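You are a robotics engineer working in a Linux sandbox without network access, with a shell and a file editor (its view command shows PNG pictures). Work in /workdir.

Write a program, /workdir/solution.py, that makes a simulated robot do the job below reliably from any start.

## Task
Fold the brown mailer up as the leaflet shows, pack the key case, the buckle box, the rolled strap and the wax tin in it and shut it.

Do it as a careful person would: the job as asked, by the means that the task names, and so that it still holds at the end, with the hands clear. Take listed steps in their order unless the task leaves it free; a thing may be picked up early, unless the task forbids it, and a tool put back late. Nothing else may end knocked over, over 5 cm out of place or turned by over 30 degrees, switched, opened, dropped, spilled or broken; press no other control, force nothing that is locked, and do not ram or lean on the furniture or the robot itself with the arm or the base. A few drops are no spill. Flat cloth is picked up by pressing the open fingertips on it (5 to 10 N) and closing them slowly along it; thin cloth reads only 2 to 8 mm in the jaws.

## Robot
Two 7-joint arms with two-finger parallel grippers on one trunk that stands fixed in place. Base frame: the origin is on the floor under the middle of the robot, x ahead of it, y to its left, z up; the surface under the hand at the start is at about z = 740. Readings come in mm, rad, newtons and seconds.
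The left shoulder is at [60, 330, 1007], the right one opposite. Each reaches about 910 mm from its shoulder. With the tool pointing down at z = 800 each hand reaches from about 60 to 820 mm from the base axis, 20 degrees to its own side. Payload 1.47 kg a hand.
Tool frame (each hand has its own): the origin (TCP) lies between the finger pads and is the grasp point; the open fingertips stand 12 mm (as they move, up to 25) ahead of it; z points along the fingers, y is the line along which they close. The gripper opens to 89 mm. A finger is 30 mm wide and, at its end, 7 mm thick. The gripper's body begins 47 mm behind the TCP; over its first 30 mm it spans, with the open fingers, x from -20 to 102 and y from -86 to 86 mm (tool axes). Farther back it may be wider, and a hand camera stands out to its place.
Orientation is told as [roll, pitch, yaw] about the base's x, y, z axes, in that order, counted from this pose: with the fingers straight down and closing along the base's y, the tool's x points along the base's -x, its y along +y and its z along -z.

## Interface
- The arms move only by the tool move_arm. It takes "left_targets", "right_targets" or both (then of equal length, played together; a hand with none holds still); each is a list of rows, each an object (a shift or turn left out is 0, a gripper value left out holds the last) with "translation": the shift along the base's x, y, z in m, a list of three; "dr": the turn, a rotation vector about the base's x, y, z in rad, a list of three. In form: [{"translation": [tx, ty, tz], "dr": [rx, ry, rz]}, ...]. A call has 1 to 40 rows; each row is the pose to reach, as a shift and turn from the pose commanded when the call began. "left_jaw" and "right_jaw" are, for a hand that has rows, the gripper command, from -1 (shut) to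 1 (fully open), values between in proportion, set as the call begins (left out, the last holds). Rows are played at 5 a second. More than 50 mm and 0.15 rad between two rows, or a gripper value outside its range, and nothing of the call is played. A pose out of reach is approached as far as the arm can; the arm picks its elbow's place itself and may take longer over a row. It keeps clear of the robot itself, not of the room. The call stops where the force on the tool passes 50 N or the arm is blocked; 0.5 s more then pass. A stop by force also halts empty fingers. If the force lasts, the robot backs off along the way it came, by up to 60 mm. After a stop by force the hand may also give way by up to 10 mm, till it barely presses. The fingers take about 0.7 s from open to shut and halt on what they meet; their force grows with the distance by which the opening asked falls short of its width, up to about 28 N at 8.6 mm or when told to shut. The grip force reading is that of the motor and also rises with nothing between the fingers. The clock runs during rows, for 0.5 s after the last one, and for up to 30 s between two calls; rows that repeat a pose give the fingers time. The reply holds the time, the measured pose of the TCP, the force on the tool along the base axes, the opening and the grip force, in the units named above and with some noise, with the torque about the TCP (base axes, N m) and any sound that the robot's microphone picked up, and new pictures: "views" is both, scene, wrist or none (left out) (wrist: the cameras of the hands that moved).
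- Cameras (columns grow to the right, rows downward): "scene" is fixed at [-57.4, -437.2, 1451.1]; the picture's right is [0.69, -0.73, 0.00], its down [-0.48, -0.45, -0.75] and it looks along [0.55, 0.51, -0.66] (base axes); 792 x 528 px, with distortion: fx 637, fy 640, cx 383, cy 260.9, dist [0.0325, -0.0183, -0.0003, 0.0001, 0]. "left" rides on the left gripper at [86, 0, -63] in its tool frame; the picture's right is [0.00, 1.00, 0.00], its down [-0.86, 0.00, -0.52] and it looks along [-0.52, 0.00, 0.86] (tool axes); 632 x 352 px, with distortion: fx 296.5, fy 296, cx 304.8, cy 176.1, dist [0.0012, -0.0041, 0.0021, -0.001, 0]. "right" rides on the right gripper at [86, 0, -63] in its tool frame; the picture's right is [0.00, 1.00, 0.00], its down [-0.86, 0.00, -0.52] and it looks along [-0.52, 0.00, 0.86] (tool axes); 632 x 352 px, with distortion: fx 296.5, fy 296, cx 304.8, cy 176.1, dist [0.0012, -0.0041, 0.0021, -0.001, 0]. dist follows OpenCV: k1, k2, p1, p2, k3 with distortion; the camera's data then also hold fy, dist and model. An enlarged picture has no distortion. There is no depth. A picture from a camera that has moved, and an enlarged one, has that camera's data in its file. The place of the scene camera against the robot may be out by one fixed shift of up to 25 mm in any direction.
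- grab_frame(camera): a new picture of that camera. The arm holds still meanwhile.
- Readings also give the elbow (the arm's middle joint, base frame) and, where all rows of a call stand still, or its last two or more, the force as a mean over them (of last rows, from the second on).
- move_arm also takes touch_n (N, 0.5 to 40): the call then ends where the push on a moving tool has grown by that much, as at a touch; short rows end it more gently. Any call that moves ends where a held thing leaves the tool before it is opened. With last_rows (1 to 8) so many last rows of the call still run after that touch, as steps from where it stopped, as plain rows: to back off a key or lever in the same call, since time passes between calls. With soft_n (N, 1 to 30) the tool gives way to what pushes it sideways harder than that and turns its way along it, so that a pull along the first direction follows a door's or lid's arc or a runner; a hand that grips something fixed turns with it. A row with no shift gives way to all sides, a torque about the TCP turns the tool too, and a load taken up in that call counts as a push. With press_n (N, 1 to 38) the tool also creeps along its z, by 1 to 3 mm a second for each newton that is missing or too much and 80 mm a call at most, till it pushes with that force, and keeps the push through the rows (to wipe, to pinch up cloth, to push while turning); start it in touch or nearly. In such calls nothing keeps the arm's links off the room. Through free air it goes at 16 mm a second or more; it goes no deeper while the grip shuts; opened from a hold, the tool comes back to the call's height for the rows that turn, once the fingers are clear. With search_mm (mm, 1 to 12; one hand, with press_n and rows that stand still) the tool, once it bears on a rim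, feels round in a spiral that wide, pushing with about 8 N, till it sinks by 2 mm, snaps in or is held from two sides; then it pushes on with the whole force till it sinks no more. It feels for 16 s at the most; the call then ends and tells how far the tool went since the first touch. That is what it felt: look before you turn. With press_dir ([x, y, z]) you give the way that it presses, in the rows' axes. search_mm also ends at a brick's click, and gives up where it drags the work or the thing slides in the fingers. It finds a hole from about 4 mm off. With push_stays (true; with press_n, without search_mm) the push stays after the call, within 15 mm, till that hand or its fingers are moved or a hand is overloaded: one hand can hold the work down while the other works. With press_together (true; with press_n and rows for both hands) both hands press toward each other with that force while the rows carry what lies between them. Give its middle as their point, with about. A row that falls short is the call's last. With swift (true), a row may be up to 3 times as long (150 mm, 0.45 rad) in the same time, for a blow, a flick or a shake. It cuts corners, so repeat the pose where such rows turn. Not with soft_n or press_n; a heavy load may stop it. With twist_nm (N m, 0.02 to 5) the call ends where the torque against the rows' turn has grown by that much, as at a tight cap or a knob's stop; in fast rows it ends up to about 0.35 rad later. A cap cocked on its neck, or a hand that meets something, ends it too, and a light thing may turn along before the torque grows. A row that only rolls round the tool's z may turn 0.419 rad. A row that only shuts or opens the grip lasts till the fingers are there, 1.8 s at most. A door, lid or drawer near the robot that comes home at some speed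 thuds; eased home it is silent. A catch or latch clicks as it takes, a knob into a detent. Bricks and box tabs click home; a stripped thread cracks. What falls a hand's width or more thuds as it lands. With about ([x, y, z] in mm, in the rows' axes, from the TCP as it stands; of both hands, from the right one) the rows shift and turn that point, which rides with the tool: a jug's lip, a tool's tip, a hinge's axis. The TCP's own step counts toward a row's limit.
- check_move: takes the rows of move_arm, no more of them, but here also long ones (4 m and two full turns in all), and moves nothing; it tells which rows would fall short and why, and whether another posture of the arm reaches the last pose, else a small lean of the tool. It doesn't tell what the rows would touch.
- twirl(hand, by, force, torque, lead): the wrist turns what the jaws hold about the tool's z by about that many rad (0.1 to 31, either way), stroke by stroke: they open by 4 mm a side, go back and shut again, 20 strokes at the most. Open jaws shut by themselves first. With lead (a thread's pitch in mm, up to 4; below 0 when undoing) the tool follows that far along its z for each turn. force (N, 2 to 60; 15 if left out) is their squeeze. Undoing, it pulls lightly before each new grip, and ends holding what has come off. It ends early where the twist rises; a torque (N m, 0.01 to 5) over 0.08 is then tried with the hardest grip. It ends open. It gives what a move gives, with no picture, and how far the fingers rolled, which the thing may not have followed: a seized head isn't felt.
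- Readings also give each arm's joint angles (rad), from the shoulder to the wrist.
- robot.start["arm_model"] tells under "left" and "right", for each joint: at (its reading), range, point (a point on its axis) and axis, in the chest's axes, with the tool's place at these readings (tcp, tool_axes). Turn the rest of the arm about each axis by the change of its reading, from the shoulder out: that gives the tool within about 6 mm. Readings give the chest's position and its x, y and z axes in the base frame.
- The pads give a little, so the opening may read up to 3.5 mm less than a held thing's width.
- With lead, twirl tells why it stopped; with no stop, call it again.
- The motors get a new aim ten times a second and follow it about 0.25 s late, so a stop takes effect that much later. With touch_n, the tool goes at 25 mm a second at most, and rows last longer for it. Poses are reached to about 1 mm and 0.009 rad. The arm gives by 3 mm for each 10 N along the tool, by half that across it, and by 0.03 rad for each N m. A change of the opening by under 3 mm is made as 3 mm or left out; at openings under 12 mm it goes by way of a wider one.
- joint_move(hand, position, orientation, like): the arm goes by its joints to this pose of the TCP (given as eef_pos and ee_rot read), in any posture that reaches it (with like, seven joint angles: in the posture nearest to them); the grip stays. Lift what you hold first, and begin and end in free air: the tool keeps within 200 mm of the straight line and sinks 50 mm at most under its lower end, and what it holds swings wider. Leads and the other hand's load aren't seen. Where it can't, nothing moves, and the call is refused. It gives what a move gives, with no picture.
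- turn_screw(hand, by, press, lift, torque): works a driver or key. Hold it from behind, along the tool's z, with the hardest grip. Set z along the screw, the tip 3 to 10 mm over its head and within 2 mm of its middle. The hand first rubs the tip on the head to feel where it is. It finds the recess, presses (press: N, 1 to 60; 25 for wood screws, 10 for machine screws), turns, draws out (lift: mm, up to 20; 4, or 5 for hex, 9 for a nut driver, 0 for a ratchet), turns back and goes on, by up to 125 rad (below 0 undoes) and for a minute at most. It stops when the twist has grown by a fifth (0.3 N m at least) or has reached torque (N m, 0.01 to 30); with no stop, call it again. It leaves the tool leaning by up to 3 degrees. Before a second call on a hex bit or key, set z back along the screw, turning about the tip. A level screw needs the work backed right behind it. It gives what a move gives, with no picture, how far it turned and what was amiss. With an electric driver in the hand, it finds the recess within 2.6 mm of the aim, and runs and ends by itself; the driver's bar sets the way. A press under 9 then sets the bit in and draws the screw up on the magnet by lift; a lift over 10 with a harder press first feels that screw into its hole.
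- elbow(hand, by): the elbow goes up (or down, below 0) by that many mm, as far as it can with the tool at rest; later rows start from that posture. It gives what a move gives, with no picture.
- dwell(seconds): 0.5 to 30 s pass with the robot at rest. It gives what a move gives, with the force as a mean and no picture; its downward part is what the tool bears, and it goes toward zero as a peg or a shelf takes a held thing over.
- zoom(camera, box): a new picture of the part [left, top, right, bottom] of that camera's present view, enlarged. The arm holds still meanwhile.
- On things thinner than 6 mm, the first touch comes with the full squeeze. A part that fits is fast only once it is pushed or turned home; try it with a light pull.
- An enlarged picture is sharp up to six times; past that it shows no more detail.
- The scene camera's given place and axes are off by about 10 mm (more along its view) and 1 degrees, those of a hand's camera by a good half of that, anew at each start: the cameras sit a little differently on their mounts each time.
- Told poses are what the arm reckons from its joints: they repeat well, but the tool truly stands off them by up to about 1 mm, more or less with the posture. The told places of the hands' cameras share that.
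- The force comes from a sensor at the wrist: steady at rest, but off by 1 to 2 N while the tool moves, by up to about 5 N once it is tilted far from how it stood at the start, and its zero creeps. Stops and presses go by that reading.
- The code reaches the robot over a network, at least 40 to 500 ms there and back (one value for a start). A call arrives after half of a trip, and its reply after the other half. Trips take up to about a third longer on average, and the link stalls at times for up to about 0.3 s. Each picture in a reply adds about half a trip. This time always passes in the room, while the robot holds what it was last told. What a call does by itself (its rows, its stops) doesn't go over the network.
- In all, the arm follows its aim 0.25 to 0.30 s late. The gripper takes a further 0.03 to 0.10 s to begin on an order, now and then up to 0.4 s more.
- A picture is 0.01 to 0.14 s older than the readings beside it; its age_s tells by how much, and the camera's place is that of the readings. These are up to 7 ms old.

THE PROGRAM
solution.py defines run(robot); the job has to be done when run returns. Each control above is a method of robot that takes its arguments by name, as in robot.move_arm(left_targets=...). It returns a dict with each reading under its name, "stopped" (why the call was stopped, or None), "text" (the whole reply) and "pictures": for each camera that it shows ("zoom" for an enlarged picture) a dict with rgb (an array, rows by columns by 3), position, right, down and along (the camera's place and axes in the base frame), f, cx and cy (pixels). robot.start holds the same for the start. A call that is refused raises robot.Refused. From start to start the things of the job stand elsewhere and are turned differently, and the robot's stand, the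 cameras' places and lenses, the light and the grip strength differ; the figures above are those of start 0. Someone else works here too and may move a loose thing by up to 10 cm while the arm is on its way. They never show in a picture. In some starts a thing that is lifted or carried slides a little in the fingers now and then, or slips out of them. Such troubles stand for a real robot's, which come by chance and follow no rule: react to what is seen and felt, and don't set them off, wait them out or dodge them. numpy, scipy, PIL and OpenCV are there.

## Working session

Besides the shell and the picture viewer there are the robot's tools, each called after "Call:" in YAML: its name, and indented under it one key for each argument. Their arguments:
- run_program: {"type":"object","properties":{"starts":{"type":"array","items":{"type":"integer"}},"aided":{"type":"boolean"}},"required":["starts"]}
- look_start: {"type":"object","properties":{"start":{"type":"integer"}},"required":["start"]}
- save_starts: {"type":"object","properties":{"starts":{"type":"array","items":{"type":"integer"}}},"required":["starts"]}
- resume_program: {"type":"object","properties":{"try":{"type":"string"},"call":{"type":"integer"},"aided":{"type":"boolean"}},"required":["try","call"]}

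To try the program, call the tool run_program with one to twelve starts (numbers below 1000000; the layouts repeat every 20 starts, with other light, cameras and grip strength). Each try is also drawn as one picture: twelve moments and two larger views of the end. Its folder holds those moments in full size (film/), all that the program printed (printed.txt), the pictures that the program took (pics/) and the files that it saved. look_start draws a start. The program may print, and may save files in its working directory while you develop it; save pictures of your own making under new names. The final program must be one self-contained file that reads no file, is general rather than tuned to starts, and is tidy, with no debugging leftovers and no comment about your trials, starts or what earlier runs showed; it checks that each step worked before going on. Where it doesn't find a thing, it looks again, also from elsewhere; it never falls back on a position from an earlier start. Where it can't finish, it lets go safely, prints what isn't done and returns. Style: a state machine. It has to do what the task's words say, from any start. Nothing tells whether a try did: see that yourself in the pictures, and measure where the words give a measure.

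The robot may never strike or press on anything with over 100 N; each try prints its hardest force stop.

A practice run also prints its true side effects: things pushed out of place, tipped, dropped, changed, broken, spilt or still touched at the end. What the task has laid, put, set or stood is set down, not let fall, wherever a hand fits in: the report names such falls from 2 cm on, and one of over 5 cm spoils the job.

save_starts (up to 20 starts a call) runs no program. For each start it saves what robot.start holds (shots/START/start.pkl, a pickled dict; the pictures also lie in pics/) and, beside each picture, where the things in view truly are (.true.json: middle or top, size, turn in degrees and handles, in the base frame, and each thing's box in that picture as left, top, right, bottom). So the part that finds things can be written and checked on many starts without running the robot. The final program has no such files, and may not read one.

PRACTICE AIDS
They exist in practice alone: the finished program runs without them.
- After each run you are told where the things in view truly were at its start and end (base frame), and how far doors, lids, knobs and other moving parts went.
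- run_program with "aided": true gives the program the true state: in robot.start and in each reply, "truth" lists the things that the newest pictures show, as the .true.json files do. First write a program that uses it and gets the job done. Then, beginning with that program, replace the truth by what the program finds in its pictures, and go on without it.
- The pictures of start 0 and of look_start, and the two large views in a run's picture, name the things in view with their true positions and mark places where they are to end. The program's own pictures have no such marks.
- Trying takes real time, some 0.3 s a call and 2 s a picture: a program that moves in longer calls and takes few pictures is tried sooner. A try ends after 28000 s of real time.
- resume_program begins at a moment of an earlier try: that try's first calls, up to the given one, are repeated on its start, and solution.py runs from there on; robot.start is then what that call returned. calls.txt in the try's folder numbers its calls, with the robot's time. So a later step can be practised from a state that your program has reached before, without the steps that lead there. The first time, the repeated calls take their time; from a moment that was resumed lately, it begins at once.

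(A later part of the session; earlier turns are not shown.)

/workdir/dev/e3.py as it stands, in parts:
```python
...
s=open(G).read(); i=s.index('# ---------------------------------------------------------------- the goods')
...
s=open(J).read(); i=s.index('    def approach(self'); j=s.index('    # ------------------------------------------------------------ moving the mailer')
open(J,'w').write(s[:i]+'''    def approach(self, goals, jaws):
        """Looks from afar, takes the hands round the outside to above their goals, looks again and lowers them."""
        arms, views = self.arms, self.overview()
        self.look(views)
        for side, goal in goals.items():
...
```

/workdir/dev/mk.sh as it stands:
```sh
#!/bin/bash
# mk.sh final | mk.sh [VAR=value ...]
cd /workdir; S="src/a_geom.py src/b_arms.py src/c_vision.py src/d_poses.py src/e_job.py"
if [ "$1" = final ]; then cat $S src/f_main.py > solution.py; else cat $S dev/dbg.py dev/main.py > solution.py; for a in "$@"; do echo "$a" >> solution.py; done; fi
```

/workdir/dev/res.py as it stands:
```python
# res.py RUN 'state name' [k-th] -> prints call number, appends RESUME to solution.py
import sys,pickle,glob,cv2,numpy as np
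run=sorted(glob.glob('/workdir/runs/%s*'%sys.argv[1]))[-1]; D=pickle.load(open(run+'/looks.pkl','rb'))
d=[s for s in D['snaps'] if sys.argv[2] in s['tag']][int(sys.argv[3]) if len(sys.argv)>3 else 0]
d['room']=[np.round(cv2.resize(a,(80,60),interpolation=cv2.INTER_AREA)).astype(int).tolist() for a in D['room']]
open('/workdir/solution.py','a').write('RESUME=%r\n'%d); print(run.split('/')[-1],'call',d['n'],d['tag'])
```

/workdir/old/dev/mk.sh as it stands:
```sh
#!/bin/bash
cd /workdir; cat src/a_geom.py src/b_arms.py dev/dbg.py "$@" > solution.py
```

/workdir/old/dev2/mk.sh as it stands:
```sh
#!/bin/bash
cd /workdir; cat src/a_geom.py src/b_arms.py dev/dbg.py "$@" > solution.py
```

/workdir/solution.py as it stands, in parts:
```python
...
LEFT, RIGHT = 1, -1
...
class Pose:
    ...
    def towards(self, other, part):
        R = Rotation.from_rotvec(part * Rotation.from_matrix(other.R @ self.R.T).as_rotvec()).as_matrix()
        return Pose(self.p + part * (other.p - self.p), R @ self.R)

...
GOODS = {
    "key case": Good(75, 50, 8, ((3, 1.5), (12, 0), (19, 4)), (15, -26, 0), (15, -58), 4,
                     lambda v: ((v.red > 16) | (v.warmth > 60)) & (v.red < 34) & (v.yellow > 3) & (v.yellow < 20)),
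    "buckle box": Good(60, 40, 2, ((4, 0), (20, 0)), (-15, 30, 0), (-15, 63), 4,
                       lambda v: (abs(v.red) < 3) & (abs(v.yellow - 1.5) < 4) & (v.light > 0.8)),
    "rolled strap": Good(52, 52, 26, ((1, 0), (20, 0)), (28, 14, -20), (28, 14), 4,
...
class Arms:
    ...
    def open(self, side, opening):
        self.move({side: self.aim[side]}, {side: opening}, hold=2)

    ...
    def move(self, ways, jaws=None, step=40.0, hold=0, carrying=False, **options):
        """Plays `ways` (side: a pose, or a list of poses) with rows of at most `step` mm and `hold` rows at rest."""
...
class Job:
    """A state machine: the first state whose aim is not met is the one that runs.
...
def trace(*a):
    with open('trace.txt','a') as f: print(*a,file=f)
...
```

```bash
cd /workdir && cut -c1-190 runs/073_start107/trace.txt | head -90; ls runs/073_start107 runs/073_start107/pics | head -60
```

```text
442 t938 L[0 -0 0]w0 R[-1 1 0]w70 (500,149,-0) 22/0 LT=91 RT=88 lid=-7 LO=90 RO=90 RI=91 LI=89
== pack the key case at call 442 t938
444 t944 L[-0 -0 0]w0 R[-1 0 -0]w70 (500,149,-0) 22/0 RFE=90 RBE=90
445 t946 L[-0 -0 0]w0 R[-0 0 -0]w89 (500,149,-0) 22/0 
   good key case [ 535.3 -163.9  749. ] -74.3 share 1.00 moved [-0.4  0.4  0. ] err [0.3 0.1 0.5] 88.7
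   good key case [ 535.8 -163.8  749. ] -74.3 share 0.82 moved [0. 0. 0.] err [0.8 0.2 0.5] 88.7
451 t954 L[-0 -0 0]w0 R[-1 0 1]w76 (500,149,-0) 22/0 
452 t957 L[-0 -0 0]w0 R[-1 0 -0]w76 (500,149,-0) 22/0 
453 t958 L[-0 -0 0]w0 R[-0 0 0]w76 (500,149,-0) 22/0  STOP stopped in row 3 (right hand): the force on the tool changed by as much as was asked; the 
454 t960 L[-0 -0 0]w0 R[-1 0 -0]w80 (500,149,-0) 22/0 
456 t965 L[-0 -0 0]w0 R[-1 0 -0]w89 (500,149,-0) 22/0 
457 t968 L[-0 -0 0]w0 R[-1 0 1]w89 (500,149,-0) 22/0 LFE=90 LBE=90
461 t976 L[-0 -0 0]w0 R[-1 0 -0]w70 (500,149,-0) 22/0 
   good key case [ 539.9 -177.   749. ] -162.0 share 1.00 moved [0. 0. 0.] err [ 0.9 -1.   0.5] 1.0
   good key case [ 540.1 -176.9  749. ] -162.8 share 0.97 moved [0.2 0.1 0. ] err [ 1.1 -0.9  0.5] 0.2
465 t980 L[-0 -0 0]w0 R[-1 0 0]w61 (500,149,-0) 22/0 
467 t984 L[-0 -0 0]w0 R[-1 0 1]w50 (500,149,-0) 22/0 
469 t993 L[-0 -0 0]w0 R[-1 1 -1]w50 (500,149,-0) 22/0 front=90
   look [499.6 149.2  22. ] misfit 0.002 0.3s err [-0.4  0.2 -0. ] 
472 t997 L[-0 -0 0]w0 R[-0 1 -1]w50 (500,149,-0) 22/0 back=89
   good key case [521.6 130.  823.9] 22.0 share 0.95 moved [-1.4 -0.6 -0. ] err [-1.4 -0.1  0.4] 0.0
475 t1003 L[-0 -0 0]w0 R[-0 1 -0]w50 (500,149,-0) 22/0  STOP stopped in row 10 (right hand): the force on the tool changed by as much as was asked; the
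476 t1005 L[-0 -0 0]w0 R[-0 1 -0]w55 (500,149,-0) 22/0 
478 t1012 L[-1 -0 0]w0 R[-1 1 -0]w16 (500,149,-0) 22/0 
   MOVED key case [525.0, 131.0, 752.0] -> [539.0, 102.0, 752.0] 22.0 0
480 t1017 L[-1 -0 -0]w0 R[-0 1 -0]w16 (500,148,-0) 22/0 
== pack the buckle box at call 481 t1019
485 t1027 L[-0 -1 -0]w0 R[-0 1 0]w60 (500,148,-0) 22/0 
   good buckle box [ 533.4 -108.2  749. ] -159.0 share 1.00 moved [-0.1  0.2  0. ] err [ 0.4 -0.2  0. ] 0.0
   good buckle box [ 533.9 -108.   749. ] -159.5 share 0.98 moved [0. 0. 0.] err [ 0.9 -0.   0. ] -0.5
491 t1036 L[-0 -1 -0]w0 R[-1 1 0]w40 (500,148,-0) 22/0 
   look [500.2 147.9  21.9] misfit 0.002 0.2s err [ 0.2 -0.1 -0.1] {'lid': (-3, -7)}
   good buckle box [473.5 169.8 817.9] 21.9 share 0.98 moved [-0.9 -0.4 -6. ] err [-0.6 -0.2 -1.1] -0.1
499 t1055 L[-0 -0 0]w0 R[-1 1 1]w40 (500,148,-0) 22/0  STOP stopped in row 9 (right hand): the force on the tool changed by as much as was asked; the 
500 t1057 L[-0 -0 0]w0 R[-1 1 0]w45 (500,148,-0) 22/0 
502 t1063 L[-0 -0 0]w0 R[-0 1 0]w16 (500,148,-0) 22/0 
   MOVED buckle box [477.0, 171.0, 753.0] -> [465.0, 201.0, 753.0] 22.0 0
== pack the rolled strap at call 505 t1071
509 t1078 L[-0 -0 0]w0 R[0 1 -1]w72 (500,148,-0) 22/0 
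   good rolled strap [ 441.9 -142.9  749. ] -15.0 share 0.98 moved [0. 0. 0.] err [-0.1  0.1  0. ] -36.0
   good rolled strap [ 441.7 -142.8  749. ] -15.0 share 0.96 moved [ 0.2 -0.1  0. ] err [-0.3  0.2  0. ] -36.0
515 t1086 L[-0 -0 0]w0 R[-0 1 -1]w52 (500,148,-0) 22/0 
   look [500.3 148.4  21.9] misfit 0.002 0.4s err [ 0.3  0.4 -0.1] {'lid': (-2, -7)}
   good rolled strap [520.1 172.3 823.4] 2.0 share 0.95 moved [-1.2 -0.  -0. ] err [-1.9  0.3 -0.6] -36.0
523 t1101 L[-1 -0 0]w0 R[-0 1 -0]w52 (500,148,-0) 22/0  STOP stopped in row 9 (right hand): the force on the tool changed by as much as was asked; the 
524 t1103 L[-0 -0 0]w0 R[-0 1 -1]w57 (500,148,-0) 22/0 
== pack the wax tin at call 525 t1105
529 t1112 L[-0 -0 0]w0 R[-0 1 -0]w64 (500,148,-0) 22/0 
   good wax tin [ 469.7 -230.8  749. ] -30.0 share 0.97 moved [0. 0. 0.] err [-0.3  0.2  0. ] -51.0
   good wax tin [ 469.7 -230.8  749. ] -30.0 share 0.95 moved [0. 0. 0.] err [-0.3  0.2  0. ] -51.0
535 t1120 L[-0 -0 0]w0 R[-1 1 0]w44 (500,148,-0) 22/0 
   look [500.2 148.3  22. ] misfit 0.002 0.3s err [ 0.2  0.3 -0. ] {'lid': (-2, -7)}
   good wax tin [477.  144.4 821.6] 21.9 share 0.95 moved [ 1.2  0.5 -2.5] err [ 1.   0.4 -2.4] -51.1
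543 t1137 L[-0 -0 0]w0 R[-1 1 0]w44 (500,148,-0) 22/0  STOP stopped in row 11 (right hand): the force on the tool changed by as much as was asked; the
545 t1141 L[-0 -0 0]w0 R[-1 1 0]w49 (500,148,-0) 22/0 
== check the goods at call 546 t1143
547 t1147 L[-0 -0 0]w0 R[-1 1 0]w0 (500,148,-0) 22/0 
   good key case [539.1 102.  743. ] 24.5 share 0.98 moved [3.9 1.  0. ] err [0.1 1.  0.5] 1.5
   good buckle box [464.4 203.5 743. ] 21.7 share 0.94 moved [1.6 2.8 0. ] err [-0.6 -0.5  0. ] -0.3
   good rolled strap [524.  172.4 743. ] 1.9 share 1.02 moved [3.  0.6 0. ] err [0.  0.4 0. ] -36.1
   good wax tin [483.5 147.  743. ] 22.0 share 0.98 moved [-0.9 -0.4  0. ] err [-0.5 -0.   0. ] -51.0
== fold the wings in at call 548 t1147
runs/073_start107:
calls.txt
film
film.png
log.pkl
looks.pkl
pics
printed.txt
solution.py
trace.txt

runs/073_start107/pics:
495_right.json
495_right.png
499_right.json
499_right.png
501_right.json
501_right.png
513_right.json
513_right.png
516_right.json
516_right.png
518_right.json
518_right.png
524_left.json
524_left.png
525_right.json
525_right.png
527_right.json
527_right.png
541_right.json
541_right.png
543_right.json
543_right.png
549_left.json
549_left.png
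550_right.json
550_right.png
552_right.json
552_right.png
566_right.json
566_right.png
568_right.json
568_right.png
574_left.json
574_left.png
575_right.json
575_right.png
577_right.json
577_right.png
586_right.json
586_right.png
588_right.json
588_right.png
595_left.json
595_left.png
596_right.json
596_right.png
598_right.json
598_right.png
```

View /workdir/runs/073_start107/film.png

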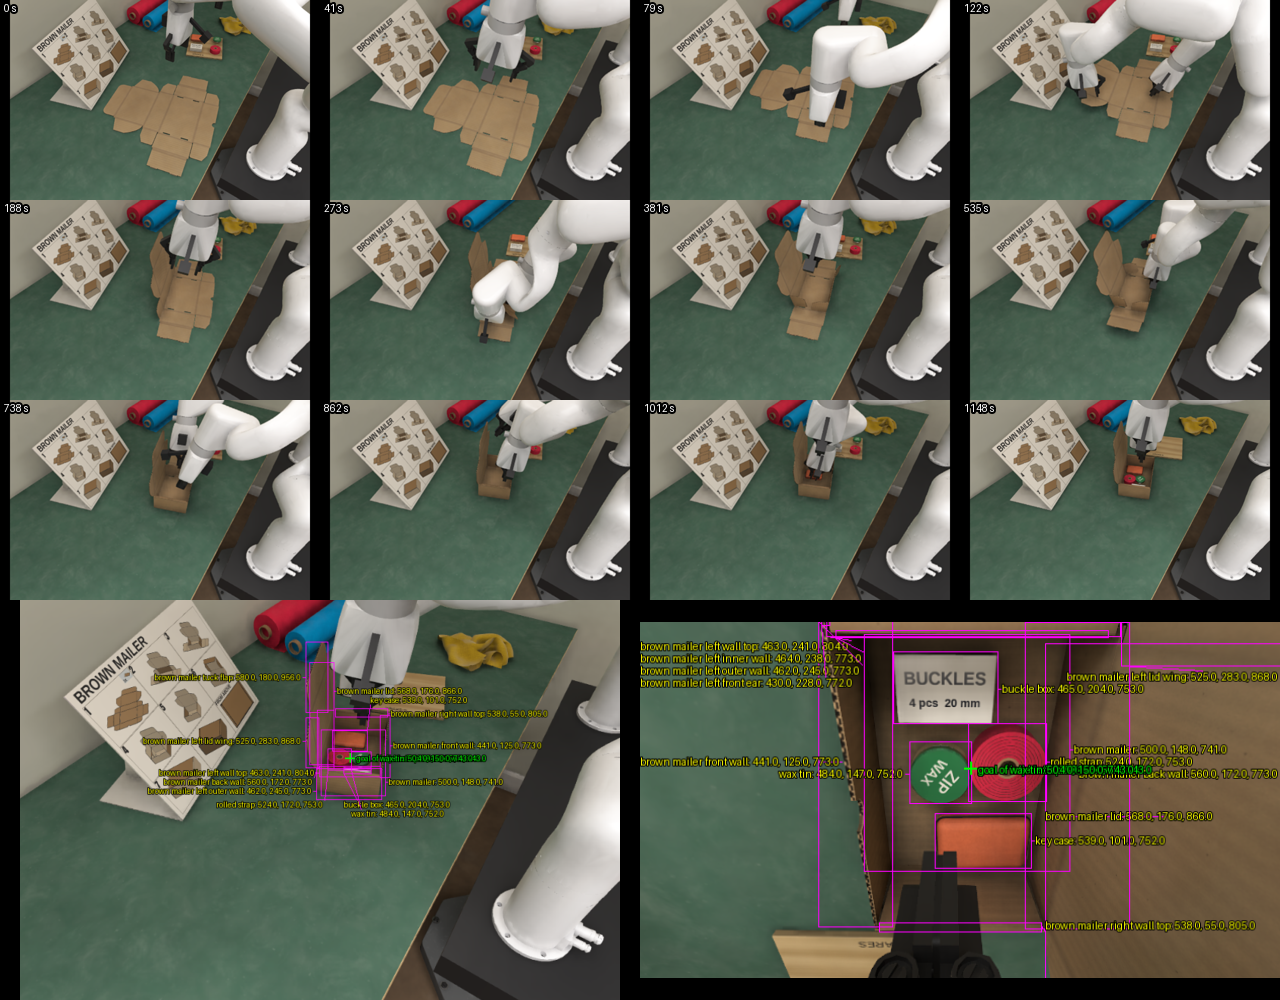

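```bash
cd /workdir && dev/mk.sh "STOP='fold the wings in'" && python3 dev/res.py 072_start105 'pack the key' 1
```

```text
072_start105 call 397 pack the key case
```

Call:
resume_program:
  try: "072_start105"
  call: 397
  aided: true

```text
start 105: the program ran to its end; ended at 951 s after 94 calls; force stops 0; side effects: none; picture: runs/074_start105/film.png
truly, at the start (base frame, mm): brown mailer middle [415.0, 307.0, 741.0], turned -131.0 degrees; key case middle [359.0, -131.0, 758.0], turned -16.0 degrees; brown mailer inside top [418.0, 304.0, 743.0], turned -131.0 degrees; buckle box middle [331.0, -219.0, 759.0], turned -16.0 degrees; rolled strap middle [424.0, -246.0, 759.0], turned -16.0 degrees; wax tin middle [456.0, -160.0, 758.0], turned -16.0 degrees; spares board middle [386.0, -193.0, 744.0], turned -16.0 degrees; brown mailer right back ear middle [402.0, 148.0, 741.0], turned to 0.0 degrees (shut 90.0, open 0.0); brown mailer back wall middle [487.0, 244.0, 741.0], turned to -0.0 degrees (shut 90.0, open 0.0); brown mailer right lid wing middle [484.0, 95.0, 741.0], turned to 0.0 degrees (shut 90.0, open 0.0); brown mailer right outer wall middle [327.0, 204.0, 741.0], turned to 0.0 degrees (shut 90.0, open 0.0); brown mailer right wall top middle [304.0, 178.0, 741.0], turned to 0.0 degrees (shut 90.0, open 0.0); brown mailer lid middle [558.0, 183.0, 741.0], turned to 0.0 degrees (shut 90.0, open 0.0); brown mailer right inner wall middle [282.0, 152.0, 741.0], turned to 0.0 degrees (shut 90.0, open 0.0); brown mailer right front ear middle [259.0, 271.0, 741.0], turned to -0.0 degrees (shut 90.0, open 0.0); brown mailer tuck flap middle [627.0, 124.0, 741.0], turned to -0.0 degrees (shut 90.0, open 0.0)
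truly, at the end (base frame, mm): brown mailer middle [501.0, 149.0, 741.0], turned -68.0 degrees; key case middle [539.0, 101.0, 752.0], turned 24.0 degrees; brown mailer inside top [504.0, 150.0, 743.0], turned -68.0 degrees; buckle box middle [464.0, 205.0, 753.0], turned 22.0 degrees; rolled strap middle [524.0, 172.0, 753.0], turned 17.0 degrees; wax tin middle [483.0, 147.0, 752.0], turned 21.0 degrees; brown mailer lid middle [566.0, 175.0, 867.0], turned to -4.9 degrees (shut 90.0, open 0.0); brown mailer tuck flap middle [575.0, 178.0, 956.0], turned to -1.2 degrees (shut 90.0, open 0.0); brown mailer left wall top middle [463.0, 241.0, 805.0], turned to 90.0 degrees (shut 90.0, open 0.0); brown mailer front wall middle [441.0, 124.0, 773.0], turned to 89.4 degrees (shut 90.0, open 0.0); brown mailer left lid wing middle [523.0, 282.0, 868.0], turned to 1.0 degrees (shut 90.0, open 0.0); brown mailer back wall middle [560.0, 173.0, 773.0], turned to 89.4 degrees (shut 90.0, open 0.0); brown mailer right wall top middle [538.0, 56.0, 804.0], turned to 90.6 degrees (shut 90.0, open 0.0); brown mailer left inner wall middle [465.0, 238.0, 773.0], turned to 89.3 degrees (shut 90.0, open 0.0); brown mailer left outer wall middle [462.0, 245.0, 773.0], turned to 89.6 degrees (shut 90.0, open 0.0); brown mailer left front ear middle [430.0, 228.0, 772.0], turned to 89.6 degrees (shut 90.0, open 0.0)
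truly, parts that move: brown mailer right back ear turns from 90 (shut) to 0 (open) degrees: 0 at the start, -0.7 to 137.6 on the way, 89.6 at the end; brown mailer back wall turns from 90 (shut) to 0 (open) degrees: -0 at the start, -0 to 100.4 on the way, 89.4 at the end; brown mailer right lid wing turns from 90 (shut) to 0 (open) degrees: 0 at the start, 0 to 0 on the way, 0 at the end; brown mailer right outer wall turns from 90 (shut) to 0 (open) degrees: 0 at the start, -0.1 to 90.4 on the way, 89.6 at the end; brown mailer right wall top turns from 90 (shut) to 0 (open) degrees: 0 at the start, -0.7 to 99.6 on the way, 90.6 at the end; brown mailer lid turns from 90 (shut) to 0 (open) degrees: 0 at the start, -17.3 to 15.3 on the way, -4.9 at the end; brown mailer right inner wall turns from 90 (shut) to 0 (open) degrees: 0 at the start, 0 to 108.8 on the way, 88.8 at the end; brown mailer right front ear turns from 90 (shut) to 0 (open) degrees: -0 at the start, -34.1 to 139.8 on the way, 89.6 at the end
end fold the wings in call 491 t 950 shorts []
```

```bash
cd /workdir && grep -n -A22 "== fold the tuck" runs/072_start103/trace.txt | cut -c1-220 | head -60; sed -n '498,504p' runs/072_start103/calls.txt | cut -c1-400
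```

```text
297:== fold the tuck at call 499 t952
298-500 t954 L[0 -0 0]w56 R[-0 -1 1]w14 (496,149,-0) 23/0 
299-!!  Refused('it found no way there; nothing moved')
300-== recover at call 502 t956
301-504 t959 L[-0 -1 1]w56 R[0 -1 1]w26 (496,149,-0) 23/0 
302-507 t963 L[-0 -0 1]w56 R[-0 -2 1]w26 (496,149,-0) 23/0 
303-508 t966 L[0 -0 0]w56 R[-0 -1 1]w26 (496,149,-0) 23/0 
304-511 t970 L[-0 -0 0]w56 R[-1 -2 0]w26 (496,149,-0) 23/0 
305-   measure [496.1 148.6  22.9] misfit 0.004 2.9s err [ 0.1 -0.4 -0.1] 
306:== fold the tuck at call 513 t972
307-516 t984 L[0 -1 1]w56 R[-3 -3 2]w26 (496,149,-0) 23/0 
308-   look [496.  148.8  22.8] misfit 0.002 0.2s err [-0.  -0.2 -0.2] 
309-519 t987 L[-0 -0 1]w56 R[-3 -3 2]w26 (496,149,-0) 23/0 
310-520 t989 L[1 -0 1]w56 R[-3 -3 3]w26 (494,148,-0) 23/0 
311-521 t991 L[-0 -1 1]w56 R[-3 -3 2]w50 (494,148,-0) 23/0 
312-522 t993 L[-0 -1 1]w56 R[-3 -3 2]w3 (494,147,-0) 23/0 lid=44 tuck=1
313-523 t995 L[4 -0 1]w56 R[-6 -3 6]w3 (494,147,-0) 23/0 
314-524 t1002 L[5 -0 1]w56 R[-8 -3 4]w3 (494,147,-0) 24/0 lid=45 tuck=95
315-525 t1006 L[5 -0 1]w56 R[-8 -3 4]w3 (494,147,-0) 24/0 
316-526 t1009 L[0 -0 1]w56 R[-3 -3 4]w3 (493,147,-0) 23/0 tuck=53
317-527 t1011 L[-0 -0 1]w56 R[-3 -3 3]w24 (493,147,-0) 23/0 
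318-== shut the lid at call 528 t1013
319-529 t1017 L[0 -1 1]w56 R[0 -1 1]w24 (493,147,-0) 23/0 
320-   look [493.5 146.7  23.2] misfit 0.002 0.3s err [ 0.5 -0.3  0.2] 
321-532 t1021 L[0 -1 1]w56 R[0 -1 1]w54 (493,147,-0) 23/0 
322-533 t1024 L[-0 -0 1]w56 R[-1 -2 2]w54 (493,147,-0) 23/0 lid=49 tuck=68
323-534 t1027 L[2 -1 1]w56 R[-3 -2 3]w55 (494,148,-0) 24/0 lid=53 tuck=84
324-535 t1030 L[4 -0 2]w56 R[-4 -2 3]w55 (494,148,-0) 24/0 tuck=110
325-536 t1032 L[4 -0 2]w56 R[-4 -1 4]w55 (494,148,-0) 24/0 lid=57 tuck=112
326-537 t1035 L[1 -0 2]w56 R[-1 -1 3]w56 (492,147,-0) 24/0 lid=63 tuck=110
327-538 t1036 L[0 -1 1]w56 R[-4 -2 6]w56 (492,147,-0) 24/0 lid=66 tuck=108
328-539 t1040 L[-0 -0 1]w56 R[-2 -2 4]w56 (492,147,-0) 23/0 
498 949.2 s move_arm
499 952.4 s move_arm
500 953.6 s move_arm
501 956.0 s joint_move
502 957.3 s move_arm
503 958.7 s move_arm
504 959.9 s move_arm
```

```bash
cd /workdir && for r in 072_start107 072_start116; do grep -n -A34 "== lift the right side" runs/$r/trace.txt | cut -c1-150 | head -75; done
```

```text
112:== lift the right side at call 221 t503
113-   look [469.5 214.8  17.6] misfit 0.001 0.3s err [-0.5 -0.2 -0.4] 
114-231 t523 L[-0 -0 -0]w34 R[-1 0 0]w0 (470,215,-0) 18/0 
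115-   look [469.8 214.4  17.6] misfit 0.000 0.8s err [-0.2 -0.6 -0.4] 
116-236 t531 L[-0 -0 0]w3 R[-1 0 0]w0 (470,215,0) 18/0 
117-237 t533 L[1 1 25]w3 R[-1 0 0]w0 (470,215,0) 18/0 
118-239 t537 L[1 0 23]w3 R[-1 0 2]w0 (470,215,0) 18/0 
119-240 t539 L[1 -0 23]w3 R[-6 -0 0]w0 (469,215,0) 18/0 
120-241 t541 L[2 -1 23]w3 R[-7 0 -0]w0 (469,215,0) 19/0 
121-243 t544 L[2 -1 22]w4 R[-9 1 0]w0 (469,216,0) 19/0 
122-244 t546 L[2 -1 22]w4 R[-7 1 -1]w0 (469,216,0) 19/0 RO=5
123-245 t548 L[3 -0 23]w4 R[-8 2 -0]w0 (469,216,0) 20/0 RO=9 RT=1
124-246 t551 L[3 -0 22]w4 R[-9 1 0]w0 (469,216,-0) 20/0 RO=14 RT=3
125-247 t553 L[3 -1 22]w4 R[-8 2 -2]w0 (469,216,-0) 20/0 RO=22
126-248 t556 L[4 -0 21]w3 R[-1 0 0]w0 (470,216,0) 19/0 RO=4 RT=0 RI=1
127-!!  Trouble('the finger slipped off the edge')
128-== recover at call 248 t556
129-249 t558 L[0 -0 0]w3 R[-0 0 0]w0 (471,216,0) 19/0 
130-250 t559 L[-0 -0 -0]w15 R[-1 0 0]w0 (471,216,-0) 19/0 
131-   measure [470.4 215.7  18.5] misfit 0.001 3.9s err [-0.6 -0.3 -0.5] 
132:== lift the right side at call 259 t573
133-   look [470.3 215.6  18.5] misfit 0.001 0.5s err [-0.7 -0.4 -0.5] {'LFE': (86, 82)}
134-268 t592 L[-0 0 0]w34 R[-1 0 0]w0 (471,216,-0) 19/0 
135-   look [470.8 215.1  18.5] misfit 0.000 0.8s err [-0.2 -0.9 -0.5] {'LFE': (87, 82), 'RFE': (86, 81)}
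136-273 t600 L[-0 -0 -0]w3 R[-1 0 0]w0 (471,216,0) 19/0 
137-274 t602 L[1 1 24]w3 R[-1 0 0]w0 (470,216,0) 18/0 
138-276 t606 L[1 1 24]w3 R[-3 -1 5]w0 (470,215,0) 18/0 
139-277 t608 L[1 1 24]w3 R[-7 1 0]w0 (470,216,0) 19/0 
140-278 t610 L[2 -1 23]w3 R[-8 1 0]w0 (470,216,0) 19/0 
141-279 t611 L[2 -1 22]w3 R[-8 2 0]w0 (469,216,0) 20/0 
142-280 t613 L[2 -1 22]w3 R[-8 1 0]w0 (469,217,0) 20/0 
143-282 t617 L[3 -1 22]w4 R[-8 2 -1]w0 (469,217,0) 20/0 RO=10
144-283 t619 L[3 -1 22]w4 R[-8 3 -1]w0 (469,217,0) 21/0 RO=14
145-284 t621 L[4 -2 21]w4 R[-9 3 0]w0 (469,217,-0) 21/0 RO=19
146-285 t624 L[4 -2 21]w4 R[-8 2 -0]w0 (469,217,-0) 21/0 RO=26 RT=4
147-286 t626 L[4 -2 20]w4 R[-8 2 -3]w0 (469,217,-0) 21/0 RO=36
148-287 t629 L[4 -2 20]w4 R[-8 1 -3]w0 (469,217,-0) 21/0 RO=45
149-288 t632 L[5 -2 19]w4 R[-8 1 -0]w0 (469,217,-0) 21/0 
150-289 t635 L[4 -2 20]w3 R[-0 1 0]w0 (470,217,0) 20/0 RO=20 RT=1 RI=1
151-290 t636 L[-0 -0 -0]w3 R[-0 1 0]w0 (470,216,2) 19/1 
152-291 t638 L[-0 -0 -0]w24 R[-0 1 0]w0 (470,216,-0) 19/0 
153-== roll the left side in at call 292 t639
154-   look [470.1 215.7  18.6] misfit 0.001 0.4s err [ 0.1 -0.3 -0.4] {'LFE': (88, 82), 'RFE': (87, 81)}
155-302 t659 L[-0 -0 -0]w0 R[-1 1 1]w0 (470,216,-0) 19/0 
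156-   look [469.9 216.3  18.6] misfit 0.000 0.5s err [-0.1  0.3 -0.4] {'LFE': (89, 82), 'RFE': (87, 81)}
157-307 t666 L[-0 -0 0]w0 R[-2 -0 20]w0 (470,216,-0) 19/0 
158-308 t668 L[-0 -0 -0]w0 R[-3 -0 27]w0 (470,216,-0) 19/0 
159-309 t673 L[-0 1 0]w0 R[-3 -0 27]w0 (470,216,-0) 19/0 LO=81 LT=7 LI=6 LFE=88
160-310 t674 L[-1 0 -0]w60 R[-3 0 27]w0 (470,216,-0) 19/0 LT=5
161-311 t679 L[0 2 2]w60 R[-3 -0 27]w0 (470,216,-0) 19/0 LO=91 LT=38 LBE=98 LI=40 LFE=100
162-312 t681 L[-1 0 2]w60 R[-1 1 1]w0 (471,216,-0) 19/0 
163-313 t683 L[-1 1 2]w60 R[-0 1 -1]w0 (471,215,-0) 19/0 LFE=95
164-314 t685 L[0 1 2]w60 R[0 1 3]w0 (471,215,-0) 19/0 
165-315 t687 L[0 1 2]w60 R[-0 1 -0]w0 (471,215,-0) 19/0 front=86 LFE=91
166-317 t693 L[0 0 2]w60 R[-2 0 4]w0 (471,215,-0) 19/0 LBE=90
116:== lift the right side at call 222 t460
117-   look [469.8 210.6  18.7] misfit 0.001 0.4s err [-0.2  1.6 -0.3] {'LFE': (84, 80)}
118-232 t478 L[-0 -1 0]w34 R[0 0 0]w0 (470,209,-0) 19/0 
119-   look [469.1 210.   18.7] misfit 0.001 0.7s err [-0.9  1.  -0.3] {'LFE': (85, 80)}
120-237 t484 L[0 -1 0]w3 R[0 -0 0]w0 (469,209,0) 19/0 
121-238 t486 L[1 2 25]w3 R[0 0 0]w0 (470,209,0) 19/0 
122-240 t490 L[1 1 24]w3 R[-1 -0 3]w0 (470,209,0) 19/0 
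123-241 t492 L[1 1 24]w3 R[-4 -1 -0]w0 (469,209,0) 19/0 
124-242 t493 L[2 0 23]w3 R[-6 -0 -0]w0 (468,210,0) 20/0 
125-244 t496 L[2 -0 23]w3 R[-7 1 -1]w0 (468,210,0) 20/0 
126-245 t498 L[2 -0 22]w4 R[-8 1 -1]w0 (468,210,0) 21/0 
127-246 t499 L[2 -0 22]w4 R[-7 1 -0]w0 (468,211,0) 21/0 RO=5
128-247 t502 L[3 -1 21]w3 R[-1 -0 -0]w0 (469,210,0) 20/0 RO=0
129-!!  Trouble('the finger slipped off the edge')
130-== recover at call 247 t502
131-248 t503 L[0 -1 1]w3 R[0 -0 -1]w0 (470,209,0) 19/0 
132-249 t505 L[0 -1 0]w15 R[0 -0 -1]w0 (470,209,-0) 19/0 
133-   measure [470.1 210.4  19.5] misfit 0.001 3.8s err [0.1 1.4 0.5] {'LFE': (85, 80)}
134:== lift the right side at call 258 t518
135-   look [470.2 210.4  19.5] misfit 0.001 0.5s err [0.2 1.4 0.5] {'LFE': (85, 80)}
136-267 t535 L[-0 -0 0]w34 R[0 -0 0]w0 (470,209,-0) 19/0 
137-   look [469.7 209.6  19.5] misfit 0.001 0.6s err [-0.3  0.6  0.5] {'LFE': (86, 80), 'RFE': (85, 81)}
138-272 t541 L[-0 -1 0]w3 R[0 -0 -0]w0 (470,209,0) 19/0 
139-273 t543 L[1 1 27]w3 R[0 -0 -0]w0 (470,208,0) 19/0 
140-275 t546 L[1 1 26]w3 R[-0 -1 2]w0 (470,208,0) 19/0 
141-276 t549 L[1 0 26]w3 R[-6 -1 -0]w0 (470,209,0) 20/0 
142-277 t550 L[1 -0 25]w3 R[-7 -1 -1]w0 (469,209,0) 20/0 
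143-279 t553 L[2 -1 23]w3 R[-8 -0 -1]w0 (469,209,0) 21/0 
144-280 t554 L[2 -1 23]w4 R[-8 -0 -0]w0 (469,210,0) 21/0 
145-281 t556 L[3 -1 23]w4 R[-7 0 -1]w0 (469,210,0) 21/0 RO=5
146-282 t558 L[3 -1 22]w4 R[-8 0 -2]w0 (469,210,0) 21/0 RO=10
147-283 t560 L[3 -1 22]w4 R[-8 -0 -2]w0 (469,210,-0) 21/0 RO=15 RT=2
148-284 t562 L[4 -1 22]w4 R[-8 1 -2]w0 (469,210,-0) 21/0 RO=24
149-285 t565 L[4 -1 21]w4 R[-8 0 -2]w0 (469,210,-0) 21/0 RO=35
150-286 t567 L[4 -2 21]w4 R[-7 -0 -2]w0 (469,210,-0) 21/0 RO=43
151-288 t573 L[4 -1 21]w3 R[0 -1 -0]w0 (470,210,0) 20/0 RO=18 RT=1
152-289 t574 L[-0 -1 1]w3 R[-0 -0 0]w0 (470,209,0) 19/0 
153-290 t576 L[-0 -1 1]w24 R[-0 -0 0]w0 (470,208,-0) 19/0 
154-== roll the left side in at call 291 t577
155-   look [469.8 209.6  19.5] misfit 0.001 0.6s err [-0.2  1.6  0.5] {'LFE': (87, 80), 'RFE': (86, 81)}
156-301 t595 L[-0 -1 0]w0 R[-0 -1 -0]w0 (470,208,-0) 19/0 
157-   look [469.5 210.5  19.5] misfit 0.001 0.8s err [-0.5  2.5  0.5] {'LFE': (87, 80), 'RFE': (87, 81)}
158-306 t600 L[-0 -0 0]w0 R[-1 -1 21]w0 (470,208,-0) 19/0 
159-307 t601 L[-0 -1 0]w0 R[-2 -1 26]w0 (470,208,-0) 19/0 
160-308 t608 L[-1 0 1]w0 R[-2 -1 26]w0 (470,208,-0) 19/0 front=82 LO=80 LFE=88 LI=7 LT=8
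161-309 t608 L[0 -0 1]w60 R[-2 -1 26]w0 (470,208,-0) 19/0 LO=82 LI=5 LT=5
162-310 t613 L[0 1 4]w60 R[-2 -1 26]w0 (470,208,-0) 19/0 LO=92 LBE=99 LFE=102 LI=41 LT=39
163-311 t615 L[0 0 3]w60 R[0 -0 -0]w0 (470,208,-0) 19/0 
164-312 t617 L[-0 -0 3]w60 R[0 -0 -1]w0 (470,208,-0) 20/0 LFE=98
165-313 t619 L[0 1 3]w60 R[0 -0 3]w0 (470,208,-0) 20/0 front=85
166-314 t620 L[0 0 3]w60 R[0 -0 -1]w0 (470,207,-0) 20/0 LFE=94
167-315 t622 L[-0 0 2]w60 R[0 -1 -0]w0 (470,207,-0) 20/0 LFE=90
168-316 t626 L[-0 -0 2]w60 R[-1 -1 5]w0 (470,207,-0) 20/0 LBE=90
```

```bash
cd /workdir && cat > dev/x70.py <<'EOF'

_carry=Job.carry
def carry(s,way,step):
    name=s.held
    if name in DROPS and len(way)==1 and step==25:
        f=DROPS.pop(name); a=s.arms
        a.move({RIGHT:a.aim[RIGHT].towards(way[0],f)},step=25,hold=2,carrying=True)
        trace('   DROP',name,a.aim[RIGHT].p)
        a.open(RIGHT,GOODS[name].width+8); a.open(RIGHT,0); a.open(RIGHT,0)
    _carry(s,way,step)
Job.carry=carry
EOF
dev/mk.sh "STOP='fold the wings in'" GIVEUP=9 "DROPS={'key case':0.3,'buckle box':1.0,'rolled strap':0.27,'wax tin':0.75}" && python3 dev/res.py 072_start105 'pack the key' 1 && cat dev/x70.py >> solution.py
```

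```text
072_start105 call 397 pack the key case
```

Call:
resume_program:
  try: "072_start105"
  call: 397
  aided: true

```text
start 105: the program ran to its end; ended at 1171 s after 229 calls; force stops 0; side effects: spares buckles was dropped, not set down; spares strap was dropped, not set down; buckle box was let fall 8 cm into its place; rolled strap was let fall 8 cm into its place; picture: runs/075_start105/film.png
truly, at the start (base frame, mm): brown mailer middle [415.0, 307.0, 741.0], turned -131.0 degrees; key case middle [359.0, -131.0, 758.0], turned -16.0 degrees; brown mailer inside top [418.0, 304.0, 743.0], turned -131.0 degrees; buckle box middle [331.0, -219.0, 759.0], turned -16.0 degrees; rolled strap middle [424.0, -246.0, 759.0], turned -16.0 degrees; wax tin middle [456.0, -160.0, 758.0], turned -16.0 degrees; spares board middle [386.0, -193.0, 744.0], turned -16.0 degrees; brown mailer right back ear middle [402.0, 148.0, 741.0], turned to 0.0 degrees (shut 90.0, open 0.0); brown mailer back wall middle [487.0, 244.0, 741.0], turned to -0.0 degrees (shut 90.0, open 0.0); brown mailer right lid wing middle [484.0, 95.0, 741.0], turned to 0.0 degrees (shut 90.0, open 0.0); brown mailer right outer wall middle [327.0, 204.0, 741.0], turned to 0.0 degrees (shut 90.0, open 0.0); brown mailer right wall top middle [304.0, 178.0, 741.0], turned to 0.0 degrees (shut 90.0, open 0.0); brown mailer lid middle [558.0, 183.0, 741.0], turned to 0.0 degrees (shut 90.0, open 0.0); brown mailer right inner wall middle [282.0, 152.0, 741.0], turned to 0.0 degrees (shut 90.0, open 0.0); brown mailer right front ear middle [259.0, 271.0, 741.0], turned to -0.0 degrees (shut 90.0, open 0.0); brown mailer tuck flap middle [627.0, 124.0, 741.0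], turned to -0.0 degrees (shut 90.0, open 0.0)
truly, at the end (base frame, mm): brown mailer middle [543.0, 164.0, 741.0], turned -88.0 degrees; key case middle [561.0, 108.0, 752.0], turned 2.0 degrees; brown mailer inside top [547.0, 164.0, 743.0], turned -88.0 degrees; buckle box middle [524.0, 214.0, 753.0], turned 4.0 degrees; rolled strap middle [509.0, 0.0, 750.0], turned 18.0 degrees; wax tin middle [456.0, -160.0, 758.0], turned -16.0 degrees; brown mailer right wall top middle [546.0, 64.0, 804.0], turned to 92.4 degrees (shut 90.0, open 0.0); brown mailer right lid wing middle [617.0, 51.0, 868.0], turned to 0.0 degrees (shut 90.0, open 0.0); brown mailer right front ear middle [511.0, 63.0, 772.0], turned to 89.6 degrees (shut 90.0, open 0.0); brown mailer right outer wall middle [547.0, 61.0, 773.0], turned to 89.6 degrees (shut 90.0, open 0.0); brown mailer right inner wall middle [546.0, 68.0, 773.0], turned to 87.0 degrees (shut 90.0, open 0.0); brown mailer right back ear middle [582.0, 66.0, 772.0], turned to 89.6 degrees (shut 90.0, open 0.0); brown mailer lid middle [613.0, 167.0, 867.0], turned to -4.4 degrees (shut 90.0, open 0.0); brown mailer tuck flap middle [621.0, 167.0, 957.0], turned to -1.2 degrees (shut 90.0, open 0.0); brown mailer front wall middle [479.0, 162.0, 773.0], turned to 90.2 degrees (shut 90.0, open 0.0); brown mailer left lid wing middle [608.0, 282.0, 868.0], turned to 1.0 degrees (shut 90.0, open 0.0)
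truly, parts that move: brown mailer right back ear turns from 90 (shut) to 0 (open) degrees: 0 at the start, 0 to 89.6 on the way, 89.6 at the end; brown mailer back wall turns from 90 (shut) to 0 (open) degrees: -0 at the start, -0 to 89.5 on the way, 89.5 at the end; brown mailer right lid wing turns from 90 (shut) to 0 (open) degrees: 0 at the start, 0 to 0 on the way, 0 at the end; brown mailer right outer wall turns from 90 (shut) to 0 (open) degrees: 0 at the start, 0 to 89.6 on the way, 89.6 at the end; brown mailer right wall top turns from 90 (shut) to 0 (open) degrees: 0 at the start, 0 to 94.9 on the way, 92.4 at the end; brown mailer lid turns from 90 (shut) to 0 (open) degrees: 0 at the start, -4.9 to 0 on the way, -4.4 at the end; brown mailer right inner wall turns from 90 (shut) to 0 (open) degrees: 0 at the start, 0 to 88.8 on the way, 87 at the end; brown mailer right front ear turns from 90 (shut) to 0 (open) degrees: -0 at the start, -0 to 89.6 on the way, 89.6 at the end
[419] pack the key case: the key case slipped out
[441] pack the key case: the fingers found no room round the key case
[463] pack the key case: the fingers found no room round the key case
[519] pack the buckle box: the buckle box slipped out
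[557] pack the rolled strap: the rolled strap slipped out
[579] pack the rolled strap: the fingers found no room round the rolled strap
[601] pack the rolled strap: the fingers found no room round the rolled strap
[623] pack the rolled strap: the fingers found no room round the rolled strap
Not done: pack the rolled strap, pack the wax tin, check the goods, fold the wings in, fold the tuck, shut the lid, check the box
end pack the rolled strap call 626 t 1171 shorts []
```

```bash
cd /workdir && cut -c1-170 runs/075_start105/trace.txt | head -150
```

```text
397 t786 L[0 0 1]w0 R[-1 -0 0]w0 (500,149,-0) 22/0 RT=91 LT=90 lid=-5 RO=90 LO=90 RI=89 RFE=90
== pack the key case at call 397 t786
399 t789 L[0 -0 1]w0 R[-1 0 1]w89 (500,149,-0) 22/0 
400 t794 L[0 -0 1]w0 R[-1 -0 0]w89 (500,149,-0) 22/0 RBE=90
403 t798 L[0 0 0]w0 R[-1 0 0]w89 (500,149,-0) 22/0 front=89
404 t800 L[0 0 1]w0 R[-1 0 0]w70 (500,149,-0) 22/0 
   good key case [571.1 -36.2 740. ] 21.5 share 0.99 moved [0.5 0.2 0. ] err [1.1 0.8 0.5] -0.5
406 t802 L[0 0 1]w0 R[-1 0 0]w70 (500,149,-0) 22/0 back=89
   good key case [570.2 -36.6 740. ] 22.5 share 0.93 moved [0. 0. 0.] err [0.2 0.4 0.5] 0.5
410 t807 L[0 0 1]w0 R[-1 0 0]w50 (500,149,-0) 22/0 
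   look [499.9 149.8  22.2] misfit 0.002 0.2s err [-0.1  0.8  0.2] {'lid': (-1, -5)}
   DROP key case [ -64.  -147.3  110.7]
416 t815 L[0 0 1]w0 R[-1 0 0]w58 (500,149,-0) 22/0 
417 t817 L[0 0 1]w0 R[-1 0 0]w0 (500,149,-0) 22/0 
!!  Trouble('the key case slipped out')
== recover at call 419 t821
427 t835 L[0 0 1]w0 R[-1 0 0]w0 (500,149,-0) 22/0 LI=89
   measure [499.2 149.8  22. ] misfit 0.003 2.3s err [-0.8  0.8  0. ] {'lid': (-1, -5), 'RW': (4, 0)}
== pack the key case at call 429 t836
431 t841 L[1 0 1]w0 R[-1 0 0]w89 (500,149,-0) 22/0 
436 t852 L[0 0 1]w0 R[-1 0 -0]w70 (500,149,-0) 22/0 
   good key case [500.3  -9.  740. ] 23.0 share 0.99 moved [0. 0. 0.] err [1.3 1.  0.5] -0.0
438 t854 L[1 0 1]w0 R[-1 0 10]w72 (505,146,34) 22/18 RT=95 RI=86
   good key case [500.3  -9.  740. ] 23.0 share 0.93 moved [0. 0. 0.] err [1.3 1.  0.5] -0.0
440 t856 L[0 0 1]w0 R[-2 0 6]w62 (508,142,42) 21/24 
441 t857 L[1 0 1]w0 R[-2 -1 4]w62 (508,144,38) 21/22  STOP stopped in row 3 (right hand): the force on the tool changed by as much as was asked; the 
!!  Trouble('the fingers found no room round the key case')
== recover at call 441 t857
443 t859 L[1 0 1]w0 R[-1 0 -0]w59 (507,152,-0) 21/0 
   measure [506.1 152.6  20.8] misfit 0.003 2.3s err [-0.9  0.6 -0.2] {'lid': (-1, -5), 'RW': (6, 0), 'RT': (88, 94), 'RI': (92, 85)}
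== pack the key case at call 451 t872
452 t875 L[0 0 1]w0 R[-1 0 0]w59 (507,152,-0) 21/0 LFE=90
453 t876 L[0 0 1]w0 R[-1 0 0]w89 (507,152,-0) 21/0 
458 t888 L[0 -0 1]w0 R[-1 0 -0]w70 (507,152,-0) 21/0 
   good key case [499.6  -8.5 740. ] 23.0 share 0.98 moved [0. 0. 0.] err [0.6 1.5 0.5] 0.0
460 t889 L[1 0 1]w0 R[-3 1 16]w72 (508,154,6) 21/4 
   good key case [499.1 -10.4 740. ] 23.0 share 0.93 moved [-0.2 -0.1  0. ] err [ 0.1 -0.4  0.5] 0.0
462 t891 L[0 -0 1]w0 R[-0 -0 4]w66 (511,146,40) 21/22 
463 t892 L[1 -0 1]w0 R[-2 -1 4]w66 (515,142,46) 19/27  STOP stopped in row 5 (right hand): the force on the tool changed by as much as was asked; the 
!!  Trouble('the fingers found no room round the key case')
== recover at call 463 t892
464 t893 L[1 -0 1]w0 R[-2 -1 4]w66 (515,142,46) 19/27 
465 t895 L[0 0 1]w0 R[-1 0 0]w62 (516,151,-0) 19/0 
   measure [514.7 151.3  19.3] misfit 0.003 2.4s err [-1.3  0.3  0.3] {'RT': (88, 94), 'RI': (92, 85)}
== pack the key case at call 473 t910
475 t914 L[0 0 1]w0 R[-1 0 0]w89 (516,151,-0) 19/0 
480 t925 L[0 0 1]w0 R[-1 0 -0]w70 (516,151,-0) 19/0 
   good key case [501.   -8.1 740. ] 22.7 share 0.98 moved [0.2 0.1 0. ] err [2.  1.9 0.5] -0.2
482 t927 L[0 0 1]w0 R[-1 0 -0]w70 (517,157,-0) 19/0 
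   good key case [499.8  -9.1 740. ] 23.7 share 0.94 moved [0. 0. 0.] err [0.8 0.9 0.5] 0.8
484 t928 L[0 0 0]w0 R[-1 0 0]w57 (517,157,-0) 19/0 
486 t932 L[0 0 1]w0 R[-1 0 0]w50 (517,157,-0) 19/0 
   look [517.5 157.4  19.5] misfit 0.002 0.3s err [0.5 0.4 0.5] {'RT': (88, 94), 'RI': (92, 85)}
   good key case [539.4 138.3 823.3] 19.4 share 0.96 moved [-0.7 -0.2 -0.5] err [ 0.4  0.3 -0.2] -0.6
494 t945 L[0 -0 1]w0 R[-1 0 1]w50 (517,157,-0) 19/0  STOP stopped in row 10 (right hand): the force on the tool changed by as much as was asked; the
495 t946 L[0 -0 1]w0 R[-1 0 0]w55 (517,157,-0) 19/0 
497 t953 L[0 -0 0]w0 R[-1 0 0]w16 (517,157,-0) 19/0 
   MOVED key case [540.0, 137.0, 752.0] -> [552.0, 108.0, 752.0] 19.0 0
499 t958 L[0 0 1]w0 R[-1 0 0]w16 (518,156,-0) 19/0 
== pack the buckle box at call 500 t960
501 t962 L[-0 0 0]w0 R[-2 1 0]w16 (518,156,-0) 19/0 
502 t963 L[0 0 0]w0 R[-1 0 0]w16 (518,156,-0) 19/0 
504 t967 L[0 0 1]w0 R[-0 0 -1]w60 (518,156,-0) 19/0 
   good buckle box [ 330.6 -218.9  749. ] -16.5 share 1.02 moved [0. 0. 0.] err [-0.4  0.1  0. ] -0.5
   good buckle box [ 330.6 -218.9  749. ] -16.3 share 1.00 moved [0. 0. 0.] err [-0.4  0.1  0. ] -0.3
510 t974 L[0 0 1]w0 R[-1 0 0]w40 (518,156,-0) 19/0 
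   look [518.  155.9  19.5] misfit 0.002 0.2s err [ 0.  -0.1  0.5] {'RT': (88, 94), 'RI': (92, 85)}
   DROP buckle box [-15.   30.  112.2]
516 t985 L[0 0 1]w0 R[-1 0 0]w48 (518,156,-0) 19/0 
517 t987 L[0 0 1]w0 R[-1 0 0]w0 (518,156,-0) 19/0 
!!  Trouble('the buckle box slipped out')
== recover at call 519 t989
   measure [517.3 155.9  19.3] misfit 0.003 2.0s err [-0.7 -0.1  0.3] {'lid': (0, -5), 'RT': (88, 94), 'RI': (92, 85)}
== pack the buckle box at call 529 t1006
531 t1011 L[0 1 1]w0 R[-1 0 0]w89 (518,156,-0) 19/0 
535 t1022 L[0 0 1]w0 R[-1 -0 0]w16 (518,156,-0) 19/0 
   MOVED buckle box [494.0, 179.0, 753.0] -> [483.0, 210.0, 753.0] 19.0 0
== pack the rolled strap at call 538 t1029
542 t1038 L[0 1 1]w0 R[-1 0 -0]w72 (518,156,-0) 19/0 
   good rolled strap [ 425.  -246.3  749. ] -30.0 share 1.00 moved [0.3 0.1 0. ] err [ 1.  -0.3  0. ] -14.0
   good rolled strap [ 424.6 -246.1  749. ] -30.0 share 0.99 moved [0. 0. 0.] err [ 0.6 -0.1  0. ] -14.0
548 t1045 L[0 1 0]w0 R[-1 0 0]w50 (518,156,-0) 19/0 
   look [517.6 156.3  19.3] misfit 0.002 0.4s err [-0.4  0.3  0.3] {'RT': (88, 94), 'RI': (92, 85)}
   DROP rolled strap [ -64.7 -140.2  111.2]
554 t1055 L[0 1 0]w0 R[-1 0 0]w60 (518,156,-0) 19/0 
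555 t1056 L[0 1 0]w0 R[-1 0 0]w0 (518,156,-0) 19/0 
!!  Trouble('the rolled strap slipped out')
== recover at call 557 t1060
   measure [517.1 156.5  19.3] misfit 0.003 3.0s err [-0.9  0.5  0.3] {'lid': (0, -4), 'RT': (88, 94), 'RI': (92, 85)}
== pack the rolled strap at call 567 t1075
569 t1081 L[0 1 0]w0 R[-1 0 0]w89 (518,156,-0) 19/0 
574 t1091 L[0 1 0]w0 R[-1 0 -0]w72 (518,156,-0) 19/0 
   good rolled strap [509.3   0.3 740. ] -45.0 share 0.91 moved [ 0.2 -0.2  0. ] err [0.3 0.3 0. ] -63.0
   good rolled strap [509.    0.3 740. ] -45.0 share 0.78 moved [ 0.  -0.4  0. ] err [-0.   0.3  0. ] -63.0
578 t1094 L[1 1 1]w0 R[-1 -0 0]w72 (518,157,-0) 19/0 
   MOVED buckle box [483.0, 211.0, 753.0] -> [483.0, 215.0, 753.0] 19.0 0
579 t1096 L[-0 1 0]w0 R[-1 -1 1]w72 (517,161,-0) 19/0  STOP stopped in row 5 (right hand): the force on the tool changed by as much as was asked; the 
!!  Trouble('the fingers found no room round the rolled strap')
== recover at call 579 t1096
   measure [516.4 161.2  18.8] misfit 0.003 3.6s err [-0.6  0.2 -0.2] {'lid': (0, -4), 'RW': (4, 0), 'RT': (88, 93), 'RI': (92, 86)}
== pack the rolled strap at call 589 t1110
591 t1116 L[0 1 0]w0 R[-1 -0 0]w89 (517,161,-0) 19/0 
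596 t1127 L[0 1 1]w0 R[-1 0 -1]w72 (517,161,-0) 19/0 
   good rolled strap [509.6   0.3 740. ] -30.0 share 1.00 moved [0. 0. 0.] err [0.6 0.3 0. ] -48.0
598 t1128 L[0 1 1]w0 R[-1 0 -0]w72 (517,162,-0) 18/0 
   good rolled strap [509.2   0.6 740. ] -30.0 share 0.99 moved [0. 0. 0.] err [0.2 0.6 0. ] -48.0
   MOVED buckle box [483.0, 217.0, 753.0] -> [483.0, 221.0, 753.0] 18.0 0
601 t1131 L[0 1 0]w0 R[-1 0 -0]w72 (517,166,-0) 18/0  STOP stopped in row 5 (right hand): the force on the tool changed by as much as was asked; the 
!!  Trouble('the fingers found no room round the rolled strap')
== recover at call 601 t1131
   measure [516.1 166.5  18.2] misfit 0.003 3.8s err [-0.9  0.5  0.2] {'RT': (88, 93), 'RI': (92, 86)}
== pack the rolled strap at call 611 t1145
613 t1151 L[0 1 0]w0 R[-1 0 0]w89 (517,166,-0) 18/0 
618 t1162 L[0 1 0]w0 R[-1 1 -0]w72 (517,166,-0) 18/0 
   good rolled strap [509.2   1.  740. ] 15.0 share 1.00 moved [0. 0. 0.] err [0.2 1.  0. ] -3.0
   MOVED buckle box [483.0, 221.0, 753.0] -> [487.0, 222.0, 754.0] 18.0 0
620 t1164 L[0 1 0]w0 R[-4 1 15]w74 (520,168,0) 18/0 
   good rolled strap [509.2   1.  740. ] 15.0 share 1.00 moved [0. 0. 0.] err [0.2 1.  0. ] -3.0
   MOVED key case [553.0, 120.0, 753.0] -> [559.0, 107.0, 770.0] 12.0 19
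   MOVED buckle box [487.0, 222.0, 754.0] -> [503.0, 209.0, 806.0] 13.0 19
622 t1165 L[0 1 1]w0 R[0 -0 5]w74 (531,159,34) 13/19 
   MOVED key case [559.0, 107.0, 770.0] -> [564.0, 98.0, 752.0] 5.0 0
   MOVED buckle box [503.0, 209.0, 806.0] -> [522.0, 202.0, 753.0] 6.0 0
623 t1166 L[0 1 1]w0 R[-1 0 1]w74 (543,153,-0) 5/0  STOP stopped in row 5 (right hand): the force on the tool changed by as much as was asked; the 
!!  Trouble('the fingers found no room round the rolled strap')
   MOVED key case [564.0, 98.0, 752.0] -> [561.0, 108.0, 752.0] 2.0 0
   MOVED buckle box [522.0, 202.0, 753.0] -> [524.0, 214.0, 753.0] 4.0 0
624 t1168 L[0 1 1]w0 R[-1 0 0]w72 (543,164,-0) 2/0 
```

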